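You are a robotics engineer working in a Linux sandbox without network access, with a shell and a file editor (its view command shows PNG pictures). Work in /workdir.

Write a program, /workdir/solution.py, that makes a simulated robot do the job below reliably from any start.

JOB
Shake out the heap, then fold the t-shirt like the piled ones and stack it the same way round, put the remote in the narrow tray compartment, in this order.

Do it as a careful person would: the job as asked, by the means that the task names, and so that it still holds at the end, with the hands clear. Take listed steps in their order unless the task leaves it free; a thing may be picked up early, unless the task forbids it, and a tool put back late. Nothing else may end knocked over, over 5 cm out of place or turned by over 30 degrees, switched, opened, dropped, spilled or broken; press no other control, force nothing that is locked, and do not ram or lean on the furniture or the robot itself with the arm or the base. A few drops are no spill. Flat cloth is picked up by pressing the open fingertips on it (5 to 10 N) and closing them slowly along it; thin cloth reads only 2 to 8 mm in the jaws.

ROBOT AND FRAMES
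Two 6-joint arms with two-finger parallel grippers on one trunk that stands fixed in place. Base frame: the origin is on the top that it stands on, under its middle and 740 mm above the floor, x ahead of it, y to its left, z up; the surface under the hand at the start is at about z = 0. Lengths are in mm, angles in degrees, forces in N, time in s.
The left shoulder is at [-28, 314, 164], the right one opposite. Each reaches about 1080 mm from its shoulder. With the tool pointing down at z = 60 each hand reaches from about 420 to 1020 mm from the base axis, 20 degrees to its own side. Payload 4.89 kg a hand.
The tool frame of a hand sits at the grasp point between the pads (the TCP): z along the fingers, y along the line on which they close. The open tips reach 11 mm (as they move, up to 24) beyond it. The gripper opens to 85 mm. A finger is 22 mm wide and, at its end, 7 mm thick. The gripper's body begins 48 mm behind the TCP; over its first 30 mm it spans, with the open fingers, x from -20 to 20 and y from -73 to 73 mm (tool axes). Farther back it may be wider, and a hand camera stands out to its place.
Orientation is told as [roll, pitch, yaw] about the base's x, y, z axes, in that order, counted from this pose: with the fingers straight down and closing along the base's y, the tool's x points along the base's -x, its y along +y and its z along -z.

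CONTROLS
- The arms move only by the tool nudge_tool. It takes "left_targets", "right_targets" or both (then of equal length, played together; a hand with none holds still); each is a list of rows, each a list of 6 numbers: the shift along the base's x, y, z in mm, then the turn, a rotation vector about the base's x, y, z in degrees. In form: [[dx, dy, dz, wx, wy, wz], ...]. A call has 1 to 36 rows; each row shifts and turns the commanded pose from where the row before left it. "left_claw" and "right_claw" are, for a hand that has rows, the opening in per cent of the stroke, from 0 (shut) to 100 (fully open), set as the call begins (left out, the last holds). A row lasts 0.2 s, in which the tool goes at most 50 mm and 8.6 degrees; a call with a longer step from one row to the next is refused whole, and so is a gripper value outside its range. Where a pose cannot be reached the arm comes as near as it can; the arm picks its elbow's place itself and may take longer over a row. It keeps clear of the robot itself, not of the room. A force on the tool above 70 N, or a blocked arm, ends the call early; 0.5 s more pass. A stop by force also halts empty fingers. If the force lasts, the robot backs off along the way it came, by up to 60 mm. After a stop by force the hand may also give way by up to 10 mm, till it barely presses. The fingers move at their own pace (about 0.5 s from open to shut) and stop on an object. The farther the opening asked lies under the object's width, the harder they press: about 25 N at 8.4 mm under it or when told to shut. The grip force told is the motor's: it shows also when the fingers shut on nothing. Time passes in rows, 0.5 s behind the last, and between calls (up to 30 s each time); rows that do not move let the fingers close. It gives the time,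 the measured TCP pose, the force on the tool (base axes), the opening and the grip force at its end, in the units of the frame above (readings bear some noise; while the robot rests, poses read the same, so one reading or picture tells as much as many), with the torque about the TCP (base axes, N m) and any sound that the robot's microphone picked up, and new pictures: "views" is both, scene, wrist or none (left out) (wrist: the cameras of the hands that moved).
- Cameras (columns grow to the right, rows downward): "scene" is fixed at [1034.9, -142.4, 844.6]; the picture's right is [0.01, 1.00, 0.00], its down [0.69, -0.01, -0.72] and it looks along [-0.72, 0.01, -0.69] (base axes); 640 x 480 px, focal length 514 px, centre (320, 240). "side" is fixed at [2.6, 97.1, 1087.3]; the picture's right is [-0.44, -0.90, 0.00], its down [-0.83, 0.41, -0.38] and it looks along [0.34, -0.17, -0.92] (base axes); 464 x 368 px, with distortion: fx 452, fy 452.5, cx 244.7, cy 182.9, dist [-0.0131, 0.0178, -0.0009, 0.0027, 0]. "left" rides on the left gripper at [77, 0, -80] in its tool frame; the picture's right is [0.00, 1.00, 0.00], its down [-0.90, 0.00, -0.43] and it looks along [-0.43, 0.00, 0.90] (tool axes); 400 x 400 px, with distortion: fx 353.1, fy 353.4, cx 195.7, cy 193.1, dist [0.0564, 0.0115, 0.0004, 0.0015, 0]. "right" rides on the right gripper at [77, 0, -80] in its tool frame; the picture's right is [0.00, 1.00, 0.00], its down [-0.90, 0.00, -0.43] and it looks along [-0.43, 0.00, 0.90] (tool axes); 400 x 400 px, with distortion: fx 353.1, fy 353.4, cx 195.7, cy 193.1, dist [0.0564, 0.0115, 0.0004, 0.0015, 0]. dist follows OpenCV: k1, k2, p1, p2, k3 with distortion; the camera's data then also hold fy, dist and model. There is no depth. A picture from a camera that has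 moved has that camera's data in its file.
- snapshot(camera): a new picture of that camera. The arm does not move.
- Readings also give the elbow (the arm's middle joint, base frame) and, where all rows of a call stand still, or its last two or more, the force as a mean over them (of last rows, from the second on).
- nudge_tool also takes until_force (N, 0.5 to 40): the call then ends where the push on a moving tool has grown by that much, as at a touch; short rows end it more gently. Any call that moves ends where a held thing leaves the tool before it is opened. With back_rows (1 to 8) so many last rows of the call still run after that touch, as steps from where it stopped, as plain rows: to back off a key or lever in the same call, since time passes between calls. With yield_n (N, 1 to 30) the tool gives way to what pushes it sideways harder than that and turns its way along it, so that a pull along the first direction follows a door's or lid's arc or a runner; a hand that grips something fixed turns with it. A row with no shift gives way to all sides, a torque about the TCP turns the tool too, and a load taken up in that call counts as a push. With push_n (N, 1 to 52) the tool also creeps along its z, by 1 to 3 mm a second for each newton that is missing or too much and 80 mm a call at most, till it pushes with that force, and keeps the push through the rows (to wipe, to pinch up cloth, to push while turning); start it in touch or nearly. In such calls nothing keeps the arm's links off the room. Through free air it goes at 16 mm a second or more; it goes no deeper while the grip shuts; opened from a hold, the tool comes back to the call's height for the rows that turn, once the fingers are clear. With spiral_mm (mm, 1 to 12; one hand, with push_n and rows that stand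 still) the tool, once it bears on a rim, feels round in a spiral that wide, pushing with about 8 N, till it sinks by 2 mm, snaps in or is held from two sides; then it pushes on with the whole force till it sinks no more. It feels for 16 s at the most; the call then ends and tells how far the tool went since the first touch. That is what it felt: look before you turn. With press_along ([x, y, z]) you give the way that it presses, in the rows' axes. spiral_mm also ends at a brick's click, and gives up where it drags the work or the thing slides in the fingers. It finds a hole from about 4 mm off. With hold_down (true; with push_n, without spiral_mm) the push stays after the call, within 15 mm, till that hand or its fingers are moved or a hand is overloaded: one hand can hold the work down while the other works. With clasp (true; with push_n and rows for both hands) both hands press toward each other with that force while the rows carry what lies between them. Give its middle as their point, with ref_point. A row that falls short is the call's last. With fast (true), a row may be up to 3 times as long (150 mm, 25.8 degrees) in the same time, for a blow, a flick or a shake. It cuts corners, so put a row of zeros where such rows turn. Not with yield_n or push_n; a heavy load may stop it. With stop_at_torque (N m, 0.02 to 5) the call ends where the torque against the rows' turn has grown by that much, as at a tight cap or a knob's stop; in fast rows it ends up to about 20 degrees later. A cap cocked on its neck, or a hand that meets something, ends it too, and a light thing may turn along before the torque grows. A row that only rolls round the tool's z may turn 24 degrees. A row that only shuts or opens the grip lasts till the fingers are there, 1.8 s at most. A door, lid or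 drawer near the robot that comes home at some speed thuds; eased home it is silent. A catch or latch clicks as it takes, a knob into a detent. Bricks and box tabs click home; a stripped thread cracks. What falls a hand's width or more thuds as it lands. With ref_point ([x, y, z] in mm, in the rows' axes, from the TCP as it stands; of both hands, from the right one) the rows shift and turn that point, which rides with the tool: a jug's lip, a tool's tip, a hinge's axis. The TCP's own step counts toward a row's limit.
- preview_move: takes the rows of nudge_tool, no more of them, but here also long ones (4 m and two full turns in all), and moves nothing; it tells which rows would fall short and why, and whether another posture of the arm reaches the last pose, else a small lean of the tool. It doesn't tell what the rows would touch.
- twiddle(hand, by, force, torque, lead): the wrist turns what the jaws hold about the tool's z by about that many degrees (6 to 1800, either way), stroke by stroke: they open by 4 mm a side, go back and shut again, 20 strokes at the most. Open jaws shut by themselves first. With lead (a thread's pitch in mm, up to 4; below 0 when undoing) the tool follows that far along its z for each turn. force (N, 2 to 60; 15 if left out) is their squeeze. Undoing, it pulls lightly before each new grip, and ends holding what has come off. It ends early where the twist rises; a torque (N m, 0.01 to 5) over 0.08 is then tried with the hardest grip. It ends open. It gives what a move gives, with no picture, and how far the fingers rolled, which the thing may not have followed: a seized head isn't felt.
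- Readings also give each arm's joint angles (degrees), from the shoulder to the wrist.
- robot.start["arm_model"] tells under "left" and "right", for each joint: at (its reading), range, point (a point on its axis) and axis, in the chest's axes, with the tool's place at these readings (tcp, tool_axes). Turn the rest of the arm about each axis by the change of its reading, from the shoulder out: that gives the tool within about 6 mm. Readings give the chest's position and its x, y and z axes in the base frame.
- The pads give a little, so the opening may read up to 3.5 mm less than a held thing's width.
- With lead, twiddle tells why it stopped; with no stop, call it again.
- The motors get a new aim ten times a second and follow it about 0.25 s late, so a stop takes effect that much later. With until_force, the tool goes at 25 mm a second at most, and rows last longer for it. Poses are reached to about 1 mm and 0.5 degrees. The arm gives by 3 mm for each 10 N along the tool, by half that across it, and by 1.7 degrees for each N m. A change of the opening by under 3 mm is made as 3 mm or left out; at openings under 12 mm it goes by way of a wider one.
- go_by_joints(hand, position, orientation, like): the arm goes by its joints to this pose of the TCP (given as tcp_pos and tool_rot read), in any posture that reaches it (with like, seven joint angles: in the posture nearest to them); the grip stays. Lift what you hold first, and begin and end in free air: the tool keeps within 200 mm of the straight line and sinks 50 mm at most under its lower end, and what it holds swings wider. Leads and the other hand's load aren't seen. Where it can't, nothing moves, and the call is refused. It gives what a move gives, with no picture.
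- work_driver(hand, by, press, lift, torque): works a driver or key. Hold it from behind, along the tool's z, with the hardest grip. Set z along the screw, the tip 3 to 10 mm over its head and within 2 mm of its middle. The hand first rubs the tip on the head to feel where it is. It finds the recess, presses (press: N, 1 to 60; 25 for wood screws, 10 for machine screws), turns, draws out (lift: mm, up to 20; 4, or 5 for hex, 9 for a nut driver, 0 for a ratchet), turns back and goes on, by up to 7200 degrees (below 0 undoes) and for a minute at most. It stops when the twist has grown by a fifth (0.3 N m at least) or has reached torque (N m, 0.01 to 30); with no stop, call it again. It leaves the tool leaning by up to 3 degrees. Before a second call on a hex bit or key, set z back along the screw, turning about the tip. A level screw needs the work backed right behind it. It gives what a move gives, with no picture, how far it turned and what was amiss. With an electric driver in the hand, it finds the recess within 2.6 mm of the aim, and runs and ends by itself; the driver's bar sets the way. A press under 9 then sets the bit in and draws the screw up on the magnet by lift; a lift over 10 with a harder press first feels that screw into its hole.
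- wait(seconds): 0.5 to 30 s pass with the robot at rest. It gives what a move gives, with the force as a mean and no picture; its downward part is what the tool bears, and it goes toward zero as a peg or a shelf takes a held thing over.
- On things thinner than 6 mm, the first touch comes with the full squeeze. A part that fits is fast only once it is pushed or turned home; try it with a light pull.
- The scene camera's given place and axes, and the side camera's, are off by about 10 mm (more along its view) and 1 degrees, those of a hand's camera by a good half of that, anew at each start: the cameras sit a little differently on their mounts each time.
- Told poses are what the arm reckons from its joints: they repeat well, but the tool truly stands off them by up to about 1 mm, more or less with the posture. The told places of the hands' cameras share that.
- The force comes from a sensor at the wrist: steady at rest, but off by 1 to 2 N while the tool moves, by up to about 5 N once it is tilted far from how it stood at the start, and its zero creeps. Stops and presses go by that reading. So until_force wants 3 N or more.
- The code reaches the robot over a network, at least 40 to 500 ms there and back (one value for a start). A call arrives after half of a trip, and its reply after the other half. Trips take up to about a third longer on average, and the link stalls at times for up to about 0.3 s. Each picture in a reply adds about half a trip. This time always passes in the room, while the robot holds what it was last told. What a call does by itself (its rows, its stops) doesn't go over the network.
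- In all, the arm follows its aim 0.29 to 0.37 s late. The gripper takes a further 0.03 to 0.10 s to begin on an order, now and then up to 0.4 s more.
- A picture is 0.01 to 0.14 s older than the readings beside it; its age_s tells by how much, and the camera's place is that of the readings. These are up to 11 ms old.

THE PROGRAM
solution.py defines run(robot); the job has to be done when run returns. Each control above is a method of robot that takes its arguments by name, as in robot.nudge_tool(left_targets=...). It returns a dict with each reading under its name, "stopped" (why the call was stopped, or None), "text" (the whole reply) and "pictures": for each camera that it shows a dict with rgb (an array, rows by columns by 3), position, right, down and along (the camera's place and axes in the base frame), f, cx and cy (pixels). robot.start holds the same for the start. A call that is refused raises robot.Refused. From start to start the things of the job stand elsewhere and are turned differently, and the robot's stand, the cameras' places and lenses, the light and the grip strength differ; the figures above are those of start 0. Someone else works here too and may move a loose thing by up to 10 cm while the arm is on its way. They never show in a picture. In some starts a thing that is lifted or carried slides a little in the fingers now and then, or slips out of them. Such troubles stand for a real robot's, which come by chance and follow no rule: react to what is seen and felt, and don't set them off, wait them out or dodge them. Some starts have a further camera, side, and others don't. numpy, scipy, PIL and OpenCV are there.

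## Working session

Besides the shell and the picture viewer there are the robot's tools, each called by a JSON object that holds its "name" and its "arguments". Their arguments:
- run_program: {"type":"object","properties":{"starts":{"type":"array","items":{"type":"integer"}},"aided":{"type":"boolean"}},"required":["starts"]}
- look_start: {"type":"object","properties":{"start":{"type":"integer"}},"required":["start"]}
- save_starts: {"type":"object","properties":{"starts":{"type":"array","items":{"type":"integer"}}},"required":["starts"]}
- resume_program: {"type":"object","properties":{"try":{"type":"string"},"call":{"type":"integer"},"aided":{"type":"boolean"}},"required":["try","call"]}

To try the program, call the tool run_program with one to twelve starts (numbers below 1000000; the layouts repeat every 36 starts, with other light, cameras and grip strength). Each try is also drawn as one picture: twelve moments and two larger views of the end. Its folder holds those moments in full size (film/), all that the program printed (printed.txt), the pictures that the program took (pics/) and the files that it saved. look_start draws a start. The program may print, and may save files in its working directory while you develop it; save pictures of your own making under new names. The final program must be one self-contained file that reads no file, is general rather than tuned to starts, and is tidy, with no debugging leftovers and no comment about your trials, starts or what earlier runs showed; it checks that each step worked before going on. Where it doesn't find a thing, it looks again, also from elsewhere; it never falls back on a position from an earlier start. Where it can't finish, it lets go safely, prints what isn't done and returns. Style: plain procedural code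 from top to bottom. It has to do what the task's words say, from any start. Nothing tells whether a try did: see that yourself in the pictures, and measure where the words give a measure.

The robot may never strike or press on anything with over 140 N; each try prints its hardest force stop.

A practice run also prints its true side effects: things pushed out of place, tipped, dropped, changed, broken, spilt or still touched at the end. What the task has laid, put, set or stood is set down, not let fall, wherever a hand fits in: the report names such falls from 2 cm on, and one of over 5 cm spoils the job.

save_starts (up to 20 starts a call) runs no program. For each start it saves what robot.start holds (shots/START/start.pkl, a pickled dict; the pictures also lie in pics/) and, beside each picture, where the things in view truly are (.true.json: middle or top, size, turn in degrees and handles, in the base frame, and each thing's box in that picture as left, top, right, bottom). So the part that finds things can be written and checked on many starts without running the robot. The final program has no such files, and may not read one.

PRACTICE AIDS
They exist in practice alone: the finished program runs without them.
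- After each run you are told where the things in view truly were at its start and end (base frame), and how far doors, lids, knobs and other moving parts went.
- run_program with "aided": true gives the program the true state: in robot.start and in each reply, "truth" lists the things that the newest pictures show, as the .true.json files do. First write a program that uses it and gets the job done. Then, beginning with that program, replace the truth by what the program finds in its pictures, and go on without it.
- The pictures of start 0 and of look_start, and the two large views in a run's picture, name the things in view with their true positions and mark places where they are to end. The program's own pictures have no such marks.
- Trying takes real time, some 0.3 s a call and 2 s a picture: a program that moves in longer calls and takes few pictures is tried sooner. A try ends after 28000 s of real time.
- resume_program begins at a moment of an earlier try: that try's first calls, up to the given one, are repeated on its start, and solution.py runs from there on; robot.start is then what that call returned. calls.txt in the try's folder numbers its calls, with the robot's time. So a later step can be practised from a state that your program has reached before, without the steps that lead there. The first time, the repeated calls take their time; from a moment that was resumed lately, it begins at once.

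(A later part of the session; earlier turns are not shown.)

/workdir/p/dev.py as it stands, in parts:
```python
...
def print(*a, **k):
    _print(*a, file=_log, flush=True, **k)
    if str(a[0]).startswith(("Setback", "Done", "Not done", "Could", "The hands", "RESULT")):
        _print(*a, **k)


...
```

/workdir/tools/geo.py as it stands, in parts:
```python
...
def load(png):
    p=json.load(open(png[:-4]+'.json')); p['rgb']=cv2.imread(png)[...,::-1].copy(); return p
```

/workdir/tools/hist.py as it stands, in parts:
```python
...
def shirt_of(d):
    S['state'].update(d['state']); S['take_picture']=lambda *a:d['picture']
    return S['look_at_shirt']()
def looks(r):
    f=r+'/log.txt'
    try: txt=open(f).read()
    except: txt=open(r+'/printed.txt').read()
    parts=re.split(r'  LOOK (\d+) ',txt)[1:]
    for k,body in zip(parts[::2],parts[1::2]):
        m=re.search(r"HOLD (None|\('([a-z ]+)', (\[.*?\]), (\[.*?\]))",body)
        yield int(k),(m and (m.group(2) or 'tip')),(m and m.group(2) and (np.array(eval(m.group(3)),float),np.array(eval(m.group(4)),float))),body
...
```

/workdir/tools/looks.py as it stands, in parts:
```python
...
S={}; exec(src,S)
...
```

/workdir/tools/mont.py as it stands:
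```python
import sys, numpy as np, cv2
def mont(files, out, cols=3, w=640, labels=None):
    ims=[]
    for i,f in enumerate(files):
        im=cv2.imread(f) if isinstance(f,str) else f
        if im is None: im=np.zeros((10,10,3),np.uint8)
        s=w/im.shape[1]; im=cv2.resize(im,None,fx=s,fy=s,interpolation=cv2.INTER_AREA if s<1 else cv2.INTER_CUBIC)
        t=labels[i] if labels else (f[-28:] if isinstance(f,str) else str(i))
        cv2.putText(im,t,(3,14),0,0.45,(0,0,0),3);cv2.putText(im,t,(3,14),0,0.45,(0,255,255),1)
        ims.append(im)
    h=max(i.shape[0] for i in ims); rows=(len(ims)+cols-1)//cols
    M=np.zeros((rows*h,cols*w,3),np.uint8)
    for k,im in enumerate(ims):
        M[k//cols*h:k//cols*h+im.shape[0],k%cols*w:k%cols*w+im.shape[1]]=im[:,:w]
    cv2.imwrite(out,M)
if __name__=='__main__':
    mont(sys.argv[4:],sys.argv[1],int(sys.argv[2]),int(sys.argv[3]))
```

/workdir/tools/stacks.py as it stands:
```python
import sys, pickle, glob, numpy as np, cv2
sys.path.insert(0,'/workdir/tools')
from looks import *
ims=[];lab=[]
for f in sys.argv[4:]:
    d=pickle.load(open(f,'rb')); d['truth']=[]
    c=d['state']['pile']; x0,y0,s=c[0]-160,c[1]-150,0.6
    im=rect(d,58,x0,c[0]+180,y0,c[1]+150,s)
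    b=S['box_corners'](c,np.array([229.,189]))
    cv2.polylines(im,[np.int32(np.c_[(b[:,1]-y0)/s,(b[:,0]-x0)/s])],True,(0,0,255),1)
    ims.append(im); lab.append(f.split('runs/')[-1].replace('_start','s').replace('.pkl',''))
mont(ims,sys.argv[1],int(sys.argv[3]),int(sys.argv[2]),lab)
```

{"name": "run_program", "arguments": {"starts": [78,80,81,83,84,86,87,89,90,91,92,93]}}

```text
start 78: the program ran to its end; ended at 392 s after 166 calls; force stops 0; side effects: none; picture: runs/026_start78/film.png
truly, at the start (base frame, mm): teal t-shirt middle [351.0, -204.0, 32.0], its own corners (two of the hem, then the upper outer ends) [[436.0, -189.0, 2.0], [359.0, -209.0, 1.0], [303.0, -106.0, 1.0], [408.0, -278.0, 1.0]], the middle of its top edge [261.0, -177.0, 2.0], 20% lying open; remote middle [447.0, -535.0, 13.0], turned 79.0 degrees; narrow tray compartment top [450.0, 262.0, 4.0], turned 104.0 degrees; shop rag middle [717.0, -972.0, 221.0], its own corners [[606.0, -858.0, 221.0], [601.0, -1076.0, 221.0], [821.0, -1082.0, 221.0], [826.0, -864.0, 221.0]], 100% lying open; folded t-shirt middle [285.0, 223.0, 35.0], turned 105.0 degrees; show tray middle [319.0, 229.0, 12.0], turned 104.0 degrees; folded t-shirt middle [277.0, 214.0, 14.0], turned 104.0 degrees
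truly, at the end (base frame, mm): teal t-shirt middle [303.0, 229.0, 61.0], its own corners (two of the hem, then the upper outer ends) [[260.0, 127.0, 50.0], [233.0, 262.0, 51.0], [218.0, 251.0, 47.0], [265.0, 252.0, 52.0]], the middle of its top edge [182.0, 186.0, 47.0], 31% lying open; remote middle [451.0, 264.0, 17.0], turned 104.0 degrees; narrow tray compartment top [450.0, 262.0, 4.0], turned 104.0 degrees; folded t-shirt middle [285.0, 223.0, 35.0], turned 105.0 degrees; show tray middle [319.0, 229.0, 12.0], turned 104.0 degrees; folded t-shirt middle [277.0, 214.0, 14.0], turned 104.0 degrees
RESULT flaw 0.65 c=134 over [12, 13, 11, 12] print 1429 of 1312 at [17, -3] ripple 1.92 turn 4.0 holds 4 []
Setback in putting the remote in the tray: a move fell short: stopped in row 8 (right hand): the held thing left the tool; the commanded pose is now the measured one
Done.

start 80: the program ran to its end; ended at 378 s after 154 calls; force stops 0; side effects: none; picture: runs/026_start80/film.png
truly, at the start (base frame, mm): teal t-shirt middle [353.0, -186.0, 32.0], its own corners (two of the hem, then the upper outer ends) [[268.0, -201.0, 2.0], [345.0, -182.0, 1.0], [401.0, -284.0, 1.0], [296.0, -112.0, 1.0]], the middle of its top edge [443.0, -213.0, 2.0], 20% lying open; remote middle [482.0, -498.0, 13.0], turned 63.0 degrees; narrow tray compartment top [484.0, 206.0, 4.0], turned 88.0 degrees; folded t-shirt middle [315.0, 215.0, 35.0], turned 89.0 degrees; show tray middle [349.0, 211.0, 12.0], turned 88.0 degrees; folded t-shirt middle [307.0, 214.0, 14.0], turned 87.0 degrees
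truly, at the end (base frame, mm): teal t-shirt middle [327.0, 217.0, 63.0], its own corners (two of the hem, then the upper outer ends) [[257.0, 153.0, 47.0], [269.0, 278.0, 50.0], [290.0, 229.0, 46.0], [254.0, 165.0, 49.0]], the middle of its top edge [198.0, 229.0, 45.0], 28% lying open; remote middle [484.0, 203.0, 17.0], turned 88.0 degrees; narrow tray compartment top [484.0, 206.0, 4.0], turned 88.0 degrees; folded t-shirt middle [315.0, 215.0, 35.0], turned 89.0 degrees; show tray middle [349.0, 211.0, 12.0], turned 88.0 degrees; folded t-shirt middle [307.0, 214.0, 14.0], turned 87.0 degrees
RESULT flaw 0.90 c=134 over [18, -4, 6, 12] print 1538 of 1510 at [12, -4] ripple 1.72 turn -5.0 holds 4 []
Done.

start 81: the program ran to its end; ended at 935 s after 348 calls; force stops 0; side effects: none; picture: runs/026_start81/film.png
truly, at the start (base frame, mm): teal t-shirt middle [355.0, -209.0, 32.0], its own corners (two of the hem, then the upper outer ends) [[345.0, -252.0, 1.0], [326.0, -203.0, 2.0], [343.0, -96.0, 1.0], [409.0, -247.0, 1.0]], the middle of its top edge [357.0, -174.0, 43.0], 19% lying open; remote middle [444.0, -527.0, 13.0], turned 77.0 degrees; narrow tray compartment top [480.0, 270.0, 4.0], turned 86.0 degrees; shop rag middle [717.0, -972.0, 221.0], its own corners [[606.0, -858.0, 221.0], [601.0, -1076.0, 221.0], [821.0, -1082.0, 221.0], [826.0, -864.0, 221.0]], 100% lying open; show tray middle [345.0, 280.0, 12.0], turned 86.0 degrees; folded t-shirt middle [311.0, 285.0, 35.0], turned 87.0 degrees; folded t-shirt middle [304.0, 287.0, 14.0], turned 85.0 degrees
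truly, at the end (base frame, mm): teal t-shirt middle [322.0, 284.0, 63.0], its own corners (two of the hem, then the upper outer ends) [[260.0, 244.0, 48.0], [268.0, 338.0, 47.0], [252.0, 337.0, 47.0], [265.0, 225.0, 47.0]], the middle of its top edge [196.0, 277.0, 45.0], 27% lying open; remote middle [482.0, 270.0, 17.0], turned 86.0 degrees; narrow tray compartment top [480.0, 270.0, 4.0], turned 86.0 degrees; folded t-shirt middle [311.0, 285.0, 35.0], turned 87.0 degrees; show tray middle [345.0, 280.0, 12.0], turned 86.0 degrees; folded t-shirt middle [304.0, 287.0, 14.0], turned 85.0 degrees
RESULT flaw 0.61 c=328 over [8, 2, 4, -2] print 1415 of 1344 at [8, -13] ripple 1.62 turn 2.0 holds 17 []
Done.

start 83: the program ran to its end; ended at 465 s after 197 calls; force stops 0; side effects: none; picture: runs/026_start83/film.png
truly, at the start (base frame, mm): teal t-shirt middle [355.0, -209.0, 32.0], its own corners (two of the hem, then the upper outer ends) [[345.0, -252.0, 1.0], [326.0, -203.0, 2.0], [343.0, -96.0, 1.0], [409.0, -247.0, 1.0]], the middle of its top edge [357.0, -174.0, 43.0], 19% lying open; remote middle [487.0, -522.0, 13.0], turned 105.0 degrees; narrow tray compartment top [473.0, 258.0, 4.0], turned 101.0 degrees; shop rag middle [717.0, -972.0, 221.0], its own corners [[606.0, -858.0, 221.0], [601.0, -1076.0, 221.0], [821.0, -1082.0, 221.0], [826.0, -864.0, 221.0]], 100% lying open
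truly, at the end (base frame, mm): teal t-shirt middle [313.0, 233.0, 65.0], its own corners (two of the hem, then the upper outer ends) [[314.0, 158.0, 47.0], [256.0, 280.0, 47.0], [215.0, 260.0, 57.0], [299.0, 203.0, 56.0]], the middle of its top edge [190.0, 191.0, 43.0], 29% lying open; remote middle [473.0, 260.0, 17.0], turned 101.0 degrees; narrow tray compartment top [473.0, 258.0, 4.0], turned 101.0 degrees; folded t-shirt middle [306.0, 230.0, 35.0], turned 101.0 degrees; show tray middle [340.0, 233.0, 12.0], turned 101.0 degrees; folded t-shirt middle [298.0, 220.0, 14.0], turned 100.0 degrees
RESULT flaw 0.91 c=177 over [13, 5, 4, 13] print 1431 of 1348 at [0, 1] ripple 1.20 turn 3.0 holds 7 []
Done.

start 84: the program ran to its end; ended at 526 s after 233 calls; force stops 0; side effects: none; picture: runs/026_start84/film.png
truly, at the start (base frame, mm): teal t-shirt middle [355.0, -209.0, 32.0], its own corners (two of the hem, then the upper outer ends) [[345.0, -252.0, 1.0], [326.0, -203.0, 2.0], [343.0, -96.0, 1.0], [409.0, -247.0, 1.0]], the middle of its top edge [357.0, -174.0, 43.0], 19% lying open; remote middle [435.0, -480.0, 13.0], turned 79.0 degrees; narrow tray compartment top [456.0, 261.0, 4.0], turned 78.0 degrees
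truly, at the end (base frame, mm): teal t-shirt middle [308.0, 294.0, 63.0], its own corners (two of the hem, then the upper outer ends) [[220.0, 285.0, 51.0], [220.0, 360.0, 57.0], [273.0, 366.0, 67.0], [236.0, 268.0, 69.0]], the middle of its top edge [202.0, 324.0, 47.0], 26% lying open; remote middle [458.0, 262.0, 17.0], turned 79.0 degrees; narrow tray compartment top [456.0, 261.0, 4.0], turned 78.0 degrees; folded t-shirt middle [291.0, 298.0, 35.0], turned 79.0 degrees; show tray middle [324.0, 288.0, 12.0], turned 78.0 degrees; folded t-shirt middle [284.0, 302.0, 14.0], turned 77.0 degrees
RESULT flaw 0.85 c=213 over [-8, -1, 7, 3] print 1489 of 1420 at [25, -4] ripple 2.59 turn -3.0 holds 8 []
Done.

start 86: the program ran to its end; ended at 754 s after 290 calls; force stops 0; side effects: none; picture: runs/026_start86/film.png
truly, at the start (base frame, mm): teal t-shirt middle [351.0, -204.0, 32.0], its own corners (two of the hem, then the upper outer ends) [[436.0, -189.0, 2.0], [359.0, -208.0, 1.0], [303.0, -106.0, 1.0], [408.0, -278.0, 1.0]], the middle of its top edge [261.0, -177.0, 2.0], 20% lying open; remote middle [440.0, -481.0, 13.0], turned 119.0 degrees; narrow tray compartment top [490.0, 256.0, 4.0], turned 87.0 degrees
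truly, at the end (base frame, mm): teal t-shirt middle [347.0, 271.0, 61.0], its own corners (two of the hem, then the upper outer ends) [[271.0, 216.0, 49.0], [288.0, 313.0, 51.0], [281.0, 340.0, 47.0], [313.0, 304.0, 56.0]], the middle of its top edge [219.0, 270.0, 47.0], 30% lying open; remote middle [491.0, 257.0, 17.0], turned 87.0 degrees; narrow tray compartment top [490.0, 256.0, 4.0], turned 87.0 degrees; folded t-shirt middle [321.0, 267.0, 35.0], turned 88.0 degrees; show tray middle [355.0, 263.0, 12.0], turned 87.0 degrees; folded t-shirt middle [313.0, 268.0, 14.0], turned 86.0 degrees
RESULT flaw 1.27 c=138 over [-1, 8, 17, 3] print 1351 of 1336 at [33, -1] ripple 2.33 turn 2.0 holds 4 []
RESULT flaw 0.88 c=270 over [6, 5, 18, 12] print 1402 of 1334 at [23, -1] ripple 2.29 turn 2.0 holds 9 []
Done.

start 87: the program ran to its end; ended at 777 s after 295 calls; force stops 0; side effects: none; picture: runs/026_start87/film.png
truly, at the start (base frame, mm): teal t-shirt middle [355.0, -209.0, 32.0], its own corners (two of the hem, then the upper outer ends) [[345.0, -252.0, 1.0], [326.0, -203.0, 2.0], [343.0, -96.0, 1.0], [409.0, -247.0, 1.0]], the middle of its top edge [357.0, -174.0, 43.0], 19% lying open; remote middle [483.0, -488.0, 13.0], turned 122.0 degrees; narrow tray compartment top [471.0, 242.0, 4.0], turned 99.0 degrees; folded t-shirt middle [304.0, 218.0, 35.0], turned 100.0 degrees; show tray middle [338.0, 221.0, 12.0], turned 99.0 degrees; folded t-shirt middle [295.0, 209.0, 14.0], turned 98.0 degrees
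truly, at the end (base frame, mm): teal t-shirt middle [314.0, 216.0, 61.0], its own corners (two of the hem, then the upper outer ends) [[264.0, 127.0, 53.0], [234.0, 234.0, 50.0], [258.0, 184.0, 62.0], [270.0, 180.0, 47.0]], the middle of its top edge [203.0, 196.0, 47.0], 29% lying open; remote middle [474.0, 241.0, 17.0], turned 99.0 degrees; narrow tray compartment top [472.0, 242.0, 4.0], turned 99.0 degrees; folded t-shirt middle [304.0, 218.0, 35.0], turned 100.0 degrees; show tray middle [339.0, 221.0, 12.0], turned 99.0 degrees; folded t-shirt middle [295.0, 209.0, 14.0], turned 98.0 degrees
Setback in folding and stacking the shirt: a move fell short: out of reach
RESULT flaw 0.94 c=275 over [6, 12, 1, 13] print 1493 of 1328 at [10, -8] ripple 1.82 turn -2.0 holds 12 []
Done.

start 89: the program ran to its end; ended at 443 s after 199 calls; force stops 0; side effects: none; picture: runs/026_start89/film.png
truly, at the start (base frame, mm): teal t-shirt middle [351.0, -204.0, 32.0], its own corners (two of the hem, then the upper outer ends) [[436.0, -189.0, 2.0], [359.0, -209.0, 1.0], [303.0, -106.0, 1.0], [408.0, -278.0, 1.0]], the middle of its top edge [261.0, -177.0, 2.0], 20% lying open; remote middle [429.0, -492.0, 13.0], turned 114.0 degrees; narrow tray compartment top [462.0, 254.0, 4.0], turned 99.0 degrees; folded t-shirt middle [295.0, 229.0, 35.0], turned 100.0 degrees; folded t-shirt middle [286.0, 219.0, 14.0], turned 99.0 degrees; show tray middle [329.0, 231.0, 12.0], turned 99.0 degrees
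truly, at the end (base frame, mm): teal t-shirt middle [311.0, 235.0, 61.0], its own corners (two of the hem, then the upper outer ends) [[266.0, 180.0, 47.0], [255.0, 289.0, 54.0], [232.0, 295.0, 47.0], [262.0, 240.0, 48.0]], the middle of its top edge [185.0, 215.0, 47.0], 30% lying open; remote middle [465.0, 252.0, 17.0], turned 100.0 degrees; narrow tray compartment top [463.0, 254.0, 4.0], turned 99.0 degrees; folded t-shirt middle [296.0, 229.0, 35.0], turned 100.0 degrees; show tray middle [330.0, 232.0, 12.0], turned 99.0 degrees; folded t-shirt middle [287.0, 219.0, 14.0], turned 99.0 degrees
RESULT flaw 0.69 c=152 over [9, 3, 14, 10] print 1442 of 1549 at [4, -6] ripple 1.84 turn -2.0 holds 5 []
Setback in putting the remote in the tray: a move fell short: stopped in row 16 (right hand): the held thing left the tool; the commanded pose is now the measured one
Done.

start 90: the program ran to its end; ended at 566 s after 242 calls; force stops 0; side effects: none; picture: runs/026_start90/film.png
truly, at the start (base frame, mm): teal t-shirt middle [355.0, -209.0, 32.0], its own corners (two of the hem, then the upper outer ends) [[345.0, -252.0, 1.0], [326.0, -203.0, 2.0], [343.0, -96.0, 1.0], [409.0, -247.0, 1.0]], the middle of its top edge [357.0, -174.0, 43.0], 19% lying open; remote middle [454.0, -499.0, 13.0], turned 106.0 degrees; narrow tray compartment top [458.0, 183.0, 4.0], turned 77.0 degrees; shop rag middle [717.0, -972.0, 221.0], its own corners [[606.0, -858.0, 221.0], [601.0, -1076.0, 221.0], [821.0, -1082.0, 221.0], [826.0, -864.0, 221.0]], 100% lying open
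truly, at the end (base frame, mm): teal t-shirt middle [301.0, 218.0, 62.0], its own corners (two of the hem, then the upper outer ends) [[229.0, 178.0, 48.0], [285.0, 289.0, 66.0], [237.0, 222.0, 49.0], [221.0, 171.0, 47.0]], the middle of its top edge [181.0, 242.0, 46.0], 30% lying open; remote middle [459.0, 184.0, 17.0], turned 77.0 degrees; narrow tray compartment top [458.0, 183.0, 4.0], turned 77.0 degrees; folded t-shirt middle [294.0, 225.0, 35.0], turned 77.0 degrees; show tray middle [326.0, 214.0, 12.0], turned 77.0 degrees; folded t-shirt middle [287.0, 228.0, 14.0], turned 76.0 degrees
RESULT flaw 0.70 c=222 over [13, 14, 7, 3] print 1474 of 1476 at [2, -7] ripple 1.46 turn -2.0 holds 8 []
Done.

start 91: the program ran to its end; ended at 478 s after 214 calls; force stops 0; side effects: none; picture: runs/026_start91/film.png
truly, at the start (base frame, mm): teal t-shirt middle [349.0, -181.0, 32.0], its own corners (two of the hem, then the upper outer ends) [[359.0, -138.0, 1.0], [378.0, -187.0, 2.0], [361.0, -294.0, 1.0], [295.0, -143.0, 1.0]], the middle of its top edge [347.0, -216.0, 43.0], 19% lying open; remote middle [463.0, -543.0, 13.0], turned 114.0 degrees; narrow tray compartment top [458.0, 211.0, 4.0], turned 83.0 degrees
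truly, at the end (base frame, mm): teal t-shirt middle [310.0, 236.0, 61.0], its own corners (two of the hem, then the upper outer ends) [[207.0, 185.0, 54.0], [248.0, 302.0, 51.0], [248.0, 206.0, 60.0], [309.0, 277.0, 53.0]], the middle of its top edge [190.0, 235.0, 47.0], 29% lying open; remote middle [459.0, 212.0, 17.0], turned 83.0 degrees; narrow tray compartment top [458.0, 211.0, 4.0], turned 83.0 degrees; folded t-shirt middle [291.0, 234.0, 35.0], turned 84.0 degrees; show tray middle [324.0, 227.0, 12.0], turned 83.0 degrees; folded t-shirt middle [283.0, 238.0, 14.0], turned 82.0 degrees
RESULT flaw 0.75 c=194 over [5, 1, 9, 15] print 1437 of 1477 at [22, -11] ripple 1.96 turn 2.0 holds 8 []
Done.

start 92: the program ran to its end; ended at 388 s after 158 calls; force stops 0; side effects: none; picture: runs/026_start92/film.png
truly, at the start (base frame, mm): teal t-shirt middle [351.0, -204.0, 32.0], its own corners (two of the hem, then the upper outer ends) [[436.0, -189.0, 2.0], [359.0, -209.0, 1.0], [303.0, -106.0, 1.0], [408.0, -278.0, 1.0]], the middle of its top edge [261.0, -177.0, 2.0], 20% lying open; remote middle [408.0, -540.0, 13.0], turned 99.0 degrees; narrow tray compartment top [483.0, 226.0, 4.0], turned 85.0 degrees; shop rag middle [717.0, -972.0, 221.0], its own corners [[606.0, -858.0, 221.0], [601.0, -1076.0, 221.0], [821.0, -1082.0, 221.0], [826.0, -864.0, 221.0]], 100% lying open; folded t-shirt middle [315.0, 244.0, 35.0], turned 85.0 degrees
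truly, at the end (base frame, mm): teal t-shirt middle [330.0, 246.0, 62.0], its own corners (two of the hem, then the upper outer ends) [[251.0, 167.0, 51.0], [269.0, 313.0, 48.0], [265.0, 224.0, 52.0], [301.0, 276.0, 56.0]], the middle of its top edge [206.0, 252.0, 47.0], 29% lying open; remote middle [484.0, 225.0, 17.0], turned 84.0 degrees; narrow tray compartment top [483.0, 226.0, 4.0], turned 85.0 degrees; folded t-shirt middle [315.0, 244.0, 35.0], turned 85.0 degrees; show tray middle [349.0, 239.0, 12.0], turned 85.0 degrees; folded t-shirt middle [308.0, 247.0, 14.0], turned 84.0 degrees
RESULT flaw 0.76 c=138 over [9, 7, 0, 15] print 1423 of 1334 at [16, 1] ripple 1.60 turn 2.0 holds 4 []
Done.

start 93: the program ran to its end; ended at 968 s after 416 calls; force stops 0; side effects: none; picture: runs/026_start93/film.png
truly, at the start (base frame, mm): teal t-shirt middle [351.0, -204.0, 32.0], its own corners (two of the hem, then the upper outer ends) [[436.0, -189.0, 2.0], [359.0, -209.0, 1.0], [303.0, -106.0, 1.0], [408.0, -278.0, 1.0]], the middle of its top edge [261.0, -177.0, 2.0], 20% lying open; remote middle [495.0, -462.0, 13.0], turned 73.0 degrees; narrow tray compartment top [496.0, 242.0, 4.0], turned 90.0 degrees
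truly, at the end (base frame, mm): teal t-shirt middle [350.0, 246.0, 64.0], its own corners (two of the hem, then the upper outer ends) [[292.0, 189.0, 47.0], [289.0, 289.0, 47.0], [310.0, 318.0, 61.0], [295.0, 250.0, 65.0]], the middle of its top edge [227.0, 254.0, 50.0], 28% lying open; remote middle [498.0, 241.0, 17.0], turned 89.0 degrees; narrow tray compartment top [496.0, 242.0, 4.0], turned 90.0 degrees; folded t-shirt middle [327.0, 245.0, 35.0], turned 90.0 degrees; show tray middle [361.0, 243.0, 12.0], turned 90.0 degrees; folded t-shirt middle [319.0, 244.0, 14.0], turned 89.0 degrees
RESULT flaw 0.98 c=152 over [12, 8, 8, -2] print 1314 of 1263 at [18, -16] ripple 1.62 turn 4.0 holds 4 []
RESULT flaw 1.00 c=284 over [12, 4, 12, 14] print 1382 of 1266 at [10, -4] ripple 1.67 turn -2.0 holds 9 []
RESULT flaw 0.60 c=396 over [-2, 4, 12, 6] print 1383 of 1265 at [20, -1] ripple 1.85 turn -4.0 holds 13 []
Done.
```

```bash
cd /workdir; L="78 80 81 83 84 86 87 89 90 91 92 93"; for s in $L; do echo "== $s: $(grep -oE "HOLD (\('[a-z ]+'|None)|Setback.*|FOLD SIDE 1|RESULT flaw [0-9.]+" runs/026_start$s/log.txt | sed "s/HOLD ('//; s/'//; s/Setback in folding and stacking the shirt/SB/" | cut -c1-60 | tr '\n' '|')"; done; grep -H '!!' runs/026_start*/log.txt | grep -v "as much as was asked" | cut -c1-330; grep -H -A3 "Setback" runs/026_start87/log.txt | cut -c1-250; python3 tools/stacks.py /tmp/st.png 310 6 $(for s in $L; do ls runs/026_start$s/stack*.pkl; done)
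```

```text
== 78: HOLD None|ends|hem and sleeve|hem|FOLD SIDE 1|RESULT flaw 0.65|Setback in putting the remote in the tray: a move fell short|
== 80: HOLD None|ends|sleeve and hem|hem|FOLD SIDE 1|RESULT flaw 0.90|
== 81: HOLD None|HOLD None|ends|corners|corners|hem|sleeve and hem|sleeve and hem|sleeve and hem|sleeve and hem|sleeve and hem|sleeve and hem|ends|corners|sleeves|hem and sleeve|hem|FOLD SIDE 1|RESULT flaw 0.61|
== 83: HOLD None|ends|corners|hem and sleeve|hem|sleeve and hem|hem|FOLD SIDE 1|RESULT flaw 0.91|
== 84: HOLD None|ends|corners|corners|hem and sleeve|corners|corners|hem|FOLD SIDE 1|RESULT flaw 0.85|
== 86: HOLD None|ends|hem and sleeve|hem|FOLD SIDE 1|RESULT flaw 1.27|ends|corners|sleeves|hem and sleeve|hem|FOLD SIDE 1|RESULT flaw 0.88|
== 87: HOLD None|ends|corners|hem and sleeve|hem|FOLD SIDE 1|SB: a move fell short: out of reach|ends|corners|corners|corners|sleeves|hem and sleeve|hem|FOLD SIDE 1|RESULT flaw 0.94|
== 89: HOLD None|ends|hem|hem and sleeve|hem|FOLD SIDE 1|RESULT flaw 0.69|Setback in putting the remote in the tray: a move fell short|
== 90: HOLD None|ends|corners|corners|sleeve and hem|sleeve and hem|sleeve and hem|hem|FOLD SIDE 1|RESULT flaw 0.70|
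== 91: HOLD None|ends|corners|hem and sleeve|sleeves|sleeves|hem and sleeve|hem|FOLD SIDE 1|RESULT flaw 0.75|
== 92: HOLD None|ends|hem and sleeve|hem|FOLD SIDE 1|RESULT flaw 0.76|
== 93: HOLD None|ends|hem and sleeve|hem|FOLD SIDE 1|RESULT flaw 0.98|ends|corners|sleeve and hem|sleeve and hem|hem|FOLD SIDE 1|RESULT flaw 1.00|HOLD None|ends|corners|hem|FOLD SIDE 1|RESULT flaw 0.60|
runs/026_start78/log.txt:   !! c=144 stopped in row 8 (right hand): the held thing left the tool; the commanded pose is now the measured one [] [([450, 470, 304], [0, 0, -1]), ([467, -330, 46], [-1, 0, 0])] ['run', 'put_remote_away', 'move_remote', 'move', 'follow', 'play']
runs/026_start87/log.txt:   !! c=121 None ['left hand out of reach, approached as far as the arm can: row 27 (row 27: the arm would meet the other arm; short by 12.0 mm and 4.0 degrees)', 'right hand out of reach, approached as far as the arm can: row 27 (row 27: the arm would meet the other arm; short by 4.0 mm and 2.0 degrees)
runs/026_start87/log.txt:   !! c=123 None ['left hand out of reach, approached as far as the arm can: row 1 (row 1: the arm would meet the other arm; short by 12.0 mm and 0.0 degrees)'] [([176, -276, 164], [0, -3, 1]), ([400, -355, 186], [1, 0, 0])] ['<module>', 'run', 'run', 'let_go', 'play']
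runs/026_start89/log.txt:   !! c=162 stopped in row 16 (right hand): the held thing left the tool; the commanded pose is now the measured one [] [([450, 470, 305], [0, 0, 0]), ([490, -26, 46], [0, 0, 0])] ['run', 'put_remote_away', 'move_remote', 'move', 'follow', 'play']
runs/026_start87/log.txt:Setback in folding and stacking the shirt: a move fell short: out of reach
runs/026_start87/log.txt-  let go         c=121 t=310 w=2256 | l [159, -283, 131, -180, 44, 18] F=[0, -2, 2] o=36.4 g=0 | r [396, -360, 136, -165, 11, 11] F=[2, 1, 1] o=36.0 g=0 | 
runs/026_start87/log.txt-      follow < pinch < fold_side < fold_sides < do_shirt < run
runs/026_start87/log.txt-   !! c=123 None ['left hand out of reach, approached as far as the arm can: row 1 (row 1: the arm would meet the other arm; short by 12.0 mm and 0.0 degrees)'] [([176, -276, 164], [0, -3, 1]), ([400, -355, 186], [1, 0, 0])] 
```

View /tmp/st.png

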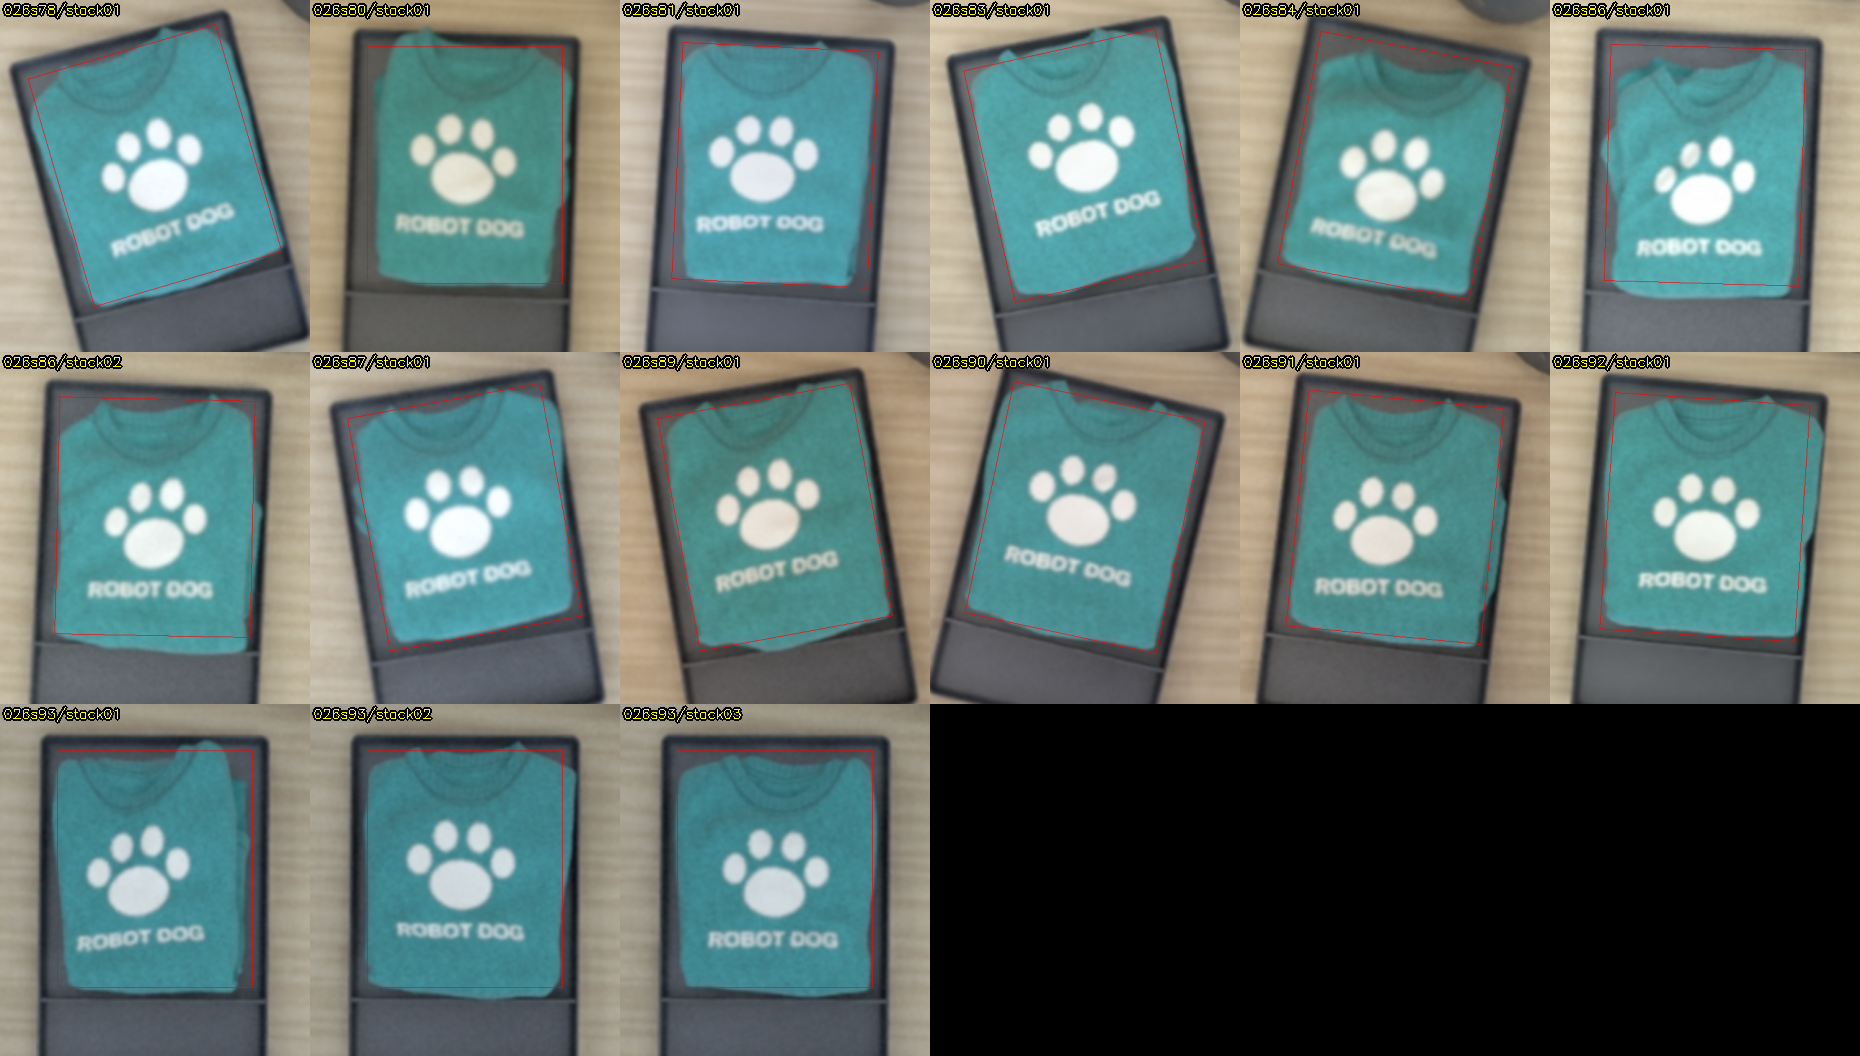

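```bash
cd /workdir; grep -E "HOLD|pinch|preview|taut" runs/026_start81/log.txt | sed -n 12,50p | cut -c1-190; echo; grep -E "REMOTE|remote|let go|TRAY" runs/026_start89/log.txt | tail -16 | cut -c1-200; python3 tools/looks.py /tmp/l.png 200 10 runs/026_start81
```

```text
      hem (array([ 320., -376.,   88.]), 0.84) HOLD ('corners', [417, 40], [526, -196])
  pinch True     c=94 t=237 w=1264 | l [417, 40, 2, 25, 0, 0] F=[0, 1, 2] o=3.1 g=34 | r [526, -196, 2, 25, 0, 0] F=[-1, 0, 5] o=3.1 g=34 | 
  taut 281       c=97 t=244 w=1345 | l [450, -32, 449, 0, 0, 0] F=[0, -1, 0] o=3.1 g=34 | r [449, -313, 448, 0, 0, 0] F=[0, 1, 0] o=3.1 g=33 | 
      hem (array([ 168., -172.,    0.]), 0.89) HOLD ('hem', [173, -33], [186, -308])
  pinch True     c=111 t=284 w=1917 | l [168, -35, 6, 3, 12, 1] F=[0, -2, 1] o=3.6 g=34 | r [180, -307, 11, 3, 45, 2] F=[1, 4, 6] o=4.8 g=34 | 
  taut 272       c=114 t=292 w=2080 | l [450, -36, 450, 0, 0, 0] F=[0, -1, 0] o=3.6 g=34 | r [450, -308, 449, 0, 13, 0] F=[0, 2, 0] o=4.8 g=34 | 
      hem (array([ 160., -180.,    0.]), 0.91) HOLD ('sleeve and hem', [405, 17], [173, -37])
  pinch True     c=128 t=332 w=2528 | l [405, 16, 3, -77, 0, 0] F=[-1, 0, 1] o=3.1 g=33 | r [174, -36, 3, -77, 0, 0] F=[2, 1, 4] o=4.1 g=34 | 
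  taut 232       c=131 t=340 w=2641 | l [450, -36, 449, 0, 13, 0] F=[0, -1, 0] o=3.1 g=34 | r [449, -268, 448, 0, 13, 0] F=[0, 1, 0] o=4.1 g=34 | 
      hem (array([ 396., -316.,   90.]), 0.86) HOLD ('sleeve and hem', [218, -34], [221, -284])
  pinch True     c=142 t=369 w=2831 | l [219, -35, 2, 1, 0, 0] F=[0, -1, 3] o=3.1 g=34 | r [216, -283, 7, 1, 24, 0] F=[0, 2, 5] o=2.4 g=34 | 
  taut 285       c=145 t=378 w=2893 | l [450, -10, 449, 1, 0, 0] F=[0, -1, 0] o=3.1 g=34 | r [449, -295, 448, 1, 13, 0] F=[0, 1, 0] o=2.4 g=34 | 
      hem (array([ 384., -304.,   90.]), 0.85) HOLD ('sleeve and hem', [218, -6], [223, -289])
  pinch True     c=156 t=408 w=3040 | l [219, -8, 2, 1, -1, 0] F=[1, -4, 11] o=3.1 g=34 | r [218, -288, 6, 1, 24, 0] F=[1, 3, 4] o=3.1 g=34 | 
  taut 280       c=159 t=416 w=3092 | l [449, -11, 445, 1, 0, 0] F=[0, -1, 0] o=2.9 g=34 | r [449, -291, 448, 1, 13, 0] F=[0, 2, 0] o=3.1 g=33 | 
      hem (array([ 372., -308.,   86.]), 0.82) HOLD ('sleeve and hem', [218, -11], [223, -293])
  pinch True     c=170 t=444 w=3198 | l [218, -13, 2, 1, 0, 0] F=[0, -3, 12] o=2.9 g=34 | r [217, -293, 8, 1, 35, 0] F=[1, 3, 4] o=2.9 g=34 | 
  taut 277       c=173 t=451 w=3240 | l [449, -13, 445, 1, 0, 0] F=[0, -1, 0] o=2.9 g=34 | r [449, -291, 448, 1, 13, 0] F=[0, 2, 0] o=2.9 g=34 | 
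      hem (array([ 376., -308.,   86.]), 0.82) HOLD ('sleeve and hem', [217, -14], [224, -292])
  pinch True     c=184 t=481 w=3334 | l [218, -14, 2, 2, 0, 0] F=[0, -2, 3] o=2.9 g=34 | r [219, -291, 6, 1, 24, 0] F=[0, 4, 4] o=2.9 g=34 | 
  taut 275       c=187 t=489 w=3372 | l [450, -15, 449, 2, 0, 0] F=[0, -1, 0] o=2.9 g=34 | r [449, -290, 448, 1, 13, 0] F=[0, 2, 0] o=2.9 g=34 | 
      hem (array([ 392., -308.,   90.]), 0.81) HOLD ('sleeve and hem', [219, -14], [225, -289])
  pinch True     c=201 t=530 w=3556 | l [450, 471, 280, -20, 0, 0] F=[0, 0, 0] o=30.0 g=0 | r [528, -323, 3, 36, 0, 0] F=[-1, 1, 6] o=7.2 g=4 | 
      hem (array([252., -92., -24.]), 0.78) HOLD ('ends', [365, 42], [296, -384])
  pinch True     c=213 t=562 w=3706 | l [366, 41, 6, -9, 0, 0] F=[0, 0, 4] o=3.1 g=34 | r [290, -383, 4, -9, 12, -2] F=[1, 1, 3] o=2.9 g=34 | 
  taut 498       c=216 t=571 w=3755 | l [450, 77, 448, 1, 0, 0] F=[0, -1, 0] o=2.9 g=33 | r [450, -421, 449, 1, 13, 0] F=[0, 1, 0] o=2.9 g=34 | 
      hem (array([ 472., -108., -152.]), 0.82) HOLD ('corners', [389, 8], [519, -260])
  pinch True     c=227 t=600 w=3882 | l [390, 7, 2, 26, 0, 0] F=[0, -1, 3] o=2.9 g=31 | r [519, -260, 2, 26, 0, 0] F=[-1, 1, 6] o=2.9 g=34 | 
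  taut 309       c=230 t=607 w=3924 | l [450, -18, 450, 0, 0, 0] F=[0, -1, 0] o=2.9 g=30 | r [449, -327, 449, 0, 0, 0] F=[0, 1, 0] o=2.9 g=34 | 
      hem (array([ 516., -200.,  164.]), 1.0) HOLD ('sleeves', [298, 53], [180, -318])
  pinch True     c=241 t=637 w=4069 | l [298, 53, 4, -18, 0, 0] F=[0, 0, 3] o=2.4 g=34 | r [174, -317, 12, -2, 45, -2] F=[1, 1, 4] o=3.1 g=34 | 
  taut 455       c=244 t=646 w=4127 | l [450, 55, 449, 1, 0, 0] F=[0, -1, 0] o=2.4 g=34 | r [449, -399, 449, 16, 13, 0] F=[0, 2, 0] o=3.1 g=34 | 
      hem (array([ 496., -188., -180.]), 1.0) HOLD ('hem and sleeve', [488, -44], [196, 55])
  pinch True     c=258 t=690 w=4325 | l [489, -45, 3, -109, 0, 0] F=[0, 0, 2] o=3.1 g=34 | r [197, 56, 3, -94, 0, 0] F=[1, 0, 5] o=4.8 g=7 | 
  taut 339       c=261 t=700 w=4384 | l [450, -23, 448, 0, 0, 0] F=[0, -1, 0] o=3.1 g=34 | r [449, -362, 448, 15, 13, 0] F=[0, 2, 0] o=4.8 g=7 | 
      hem (array([332.,  12., -78.]), 1.0) HOLD ('hem', [475, 36], [200, -27])
  pinch True     c=276 t=741 w=4557 | l [474, 35, 3, -77, 0, 0] F=[-2, 0, 3] o=2.9 g=34 | r [200, -26, 2, -77, 0, 0] F=[2, 1, 6] o=2.9 g=34 | 
  taut 285       c=279 t=749 w=4599 | l [450, -29, 448, 0, 0, 0] F=[0, -1, 0] o=2.9 g=34 | r [449, -314, 448, 0, 13, 0] F=[0, 2, 0] o=2.9 g=34 | 
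  pinch True     c=289 t=778 w=4693 | l [521, 6, 4, -2, 0, 0] F=[0, 0, 3] o=4.1 g=34 | r [170, -35, 4, -2, 12, 0] F=[0, -1, 4] o=3.1 g=34 | 

   REMOTE [ 430.  -491.1  114.4] []
   TRAY c=34 pile [297.2 228.6  10.4] [225. 186.] tray [329.1 232.4   9.4] comp [462.3 254.5   9.4]
   TRAY c=138 pile [297.3 229.1  10.4] [226. 186.] tray [329.4 231.9   9.4] comp [462.5 254.    9.4]
   TRAY c=154 pile [295.7 232.4  10.4] [259. 208.] tray [329.4 231.4   9.4] comp [462.6 253.5   9.4]
   REMOTE [ 430.2 -490.9  114.2] []
   !! c=162 stopped in row 16 (right hand): the held thing left the tool; the commanded pose is now the measured one [] [([450, 470, 305], [0, 0, 0]), ([490, -26, 46], [0, 0, 0])] ['run', 'put_remote_
Setback in putting the remote in the tray: a move fell short: stopped in row 16 (right hand): the held thing left the tool; the commanded pose is now the measured one
  let go         c=162 t=368 w=2681 | l [450, 470, 281, -20, 0, 1] F=[0, 0, 0] o=85.1 g=0 | r [490, -26, 22, 101, 0, 0] F=[0, 0, 0] o=0.0 g=20 | stopped in row 16 (right hand): the held
      follow < move < move_remote < put_remote_away < run
   TRAY c=166 pile [296.  232.9  10.4] [259. 208.] tray [329.7 231.9   9.4] comp [462.9 254.    9.4]
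   REMOTE [ 485.4 -124.6   97.1] []
   TRAY c=181 pile [295.5 232.4  10.4] [259. 207.] tray [329.1 232.5   9.4] comp [462.3 254.5   9.4]
   REMOTE [ 519.3 -194.2  102.5] []
  remote down    c=189 t=424 w=2751 | l [450, 471, 280, -20, 0, 0] F=[0, 0, 0] o=85.1 g=0 | r [464, 255, 46, 100, 0, 0] F=[0, 0, 0] o=40.0 g=24 | 
   TRAY c=194 pile [296.6 232.7   9.9] [259. 207.] tray [330.2 232.5   9.4] comp [463.4 254.5   9.4]
   REMOTE [465.8 253.4  99.9] []
```

View /tmp/l.png

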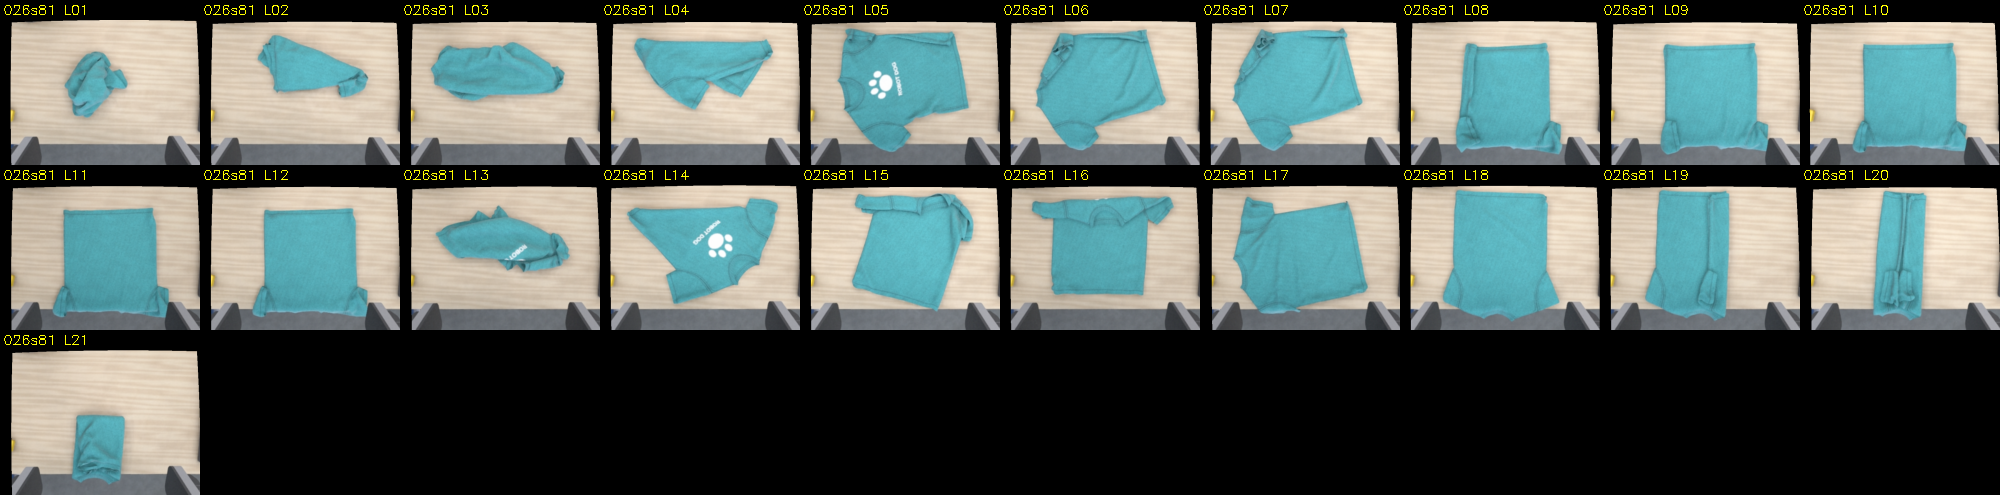

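```bash
cd /workdir; cp -r p p_026; cat > tools/hemtest.py <<'E'
import sys,glob,pickle,numpy as np; sys.path.insert(0,'/workdir/tools')
from looks import S
from hist import shirt_of, looks
n=0
for r in sys.argv[1:]:
    for k,kind,sp,body in looks(r):
        if not kind: continue
        d=pickle.load(open(r+'/look%02d.pkl'%k,'rb'))
        if d['state'].get('last hold') not in S['HEM_BEARINGS']: continue
        sh=shirt_of(d); f1,l1=S['find_hem'](sh); S['state']['last hold']=None; f2,l2=S['find_hem'](sh); n+=1
        if l2>l1+0.005: print(r[5:],k,d['state']['last hold'],'expected %.2f @%d'%(l1,f1[2]),'free %.2f @%d'%(l2,f2[2]),'gain %.2f'%(l2-l1))
print(n)
E
python3 tools/hemtest.py runs/023_* runs/025_* runs/026_*
```

```text
023_start43 15 sleeve and hem expected 0.79 @86 free 0.80 @-112 gain 0.01
023_start68 5 hem and sleeve expected 0.86 @-82 free 0.91 @4 gain 0.05
023_start68 24 sleeve and hem expected 0.93 @94 free 0.94 @96 gain 0.01
025_start79 18 sleeve and hem expected 0.73 @78 free 1.00 @0 gain 0.27
025_start79 20 sleeve and hem expected 0.74 @98 free 0.97 @12 gain 0.23
025_start99 16 hem and sleeve expected 0.80 @-86 free 0.81 @-92 gain 0.01
026_start81 8 sleeve and hem expected 0.86 @90 free 0.92 @4 gain 0.06
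026_start81 9 sleeve and hem expected 0.85 @90 free 1.00 @0 gain 0.15
026_start81 10 sleeve and hem expected 0.82 @86 free 1.00 @0 gain 0.18
026_start81 11 sleeve and hem expected 0.82 @86 free 1.00 @0 gain 0.18
026_start81 12 sleeve and hem expected 0.81 @90 free 1.00 @0 gain 0.19
026_start84 7 hem and sleeve expected 0.71 @-82 free 0.81 @116 gain 0.10
76
```

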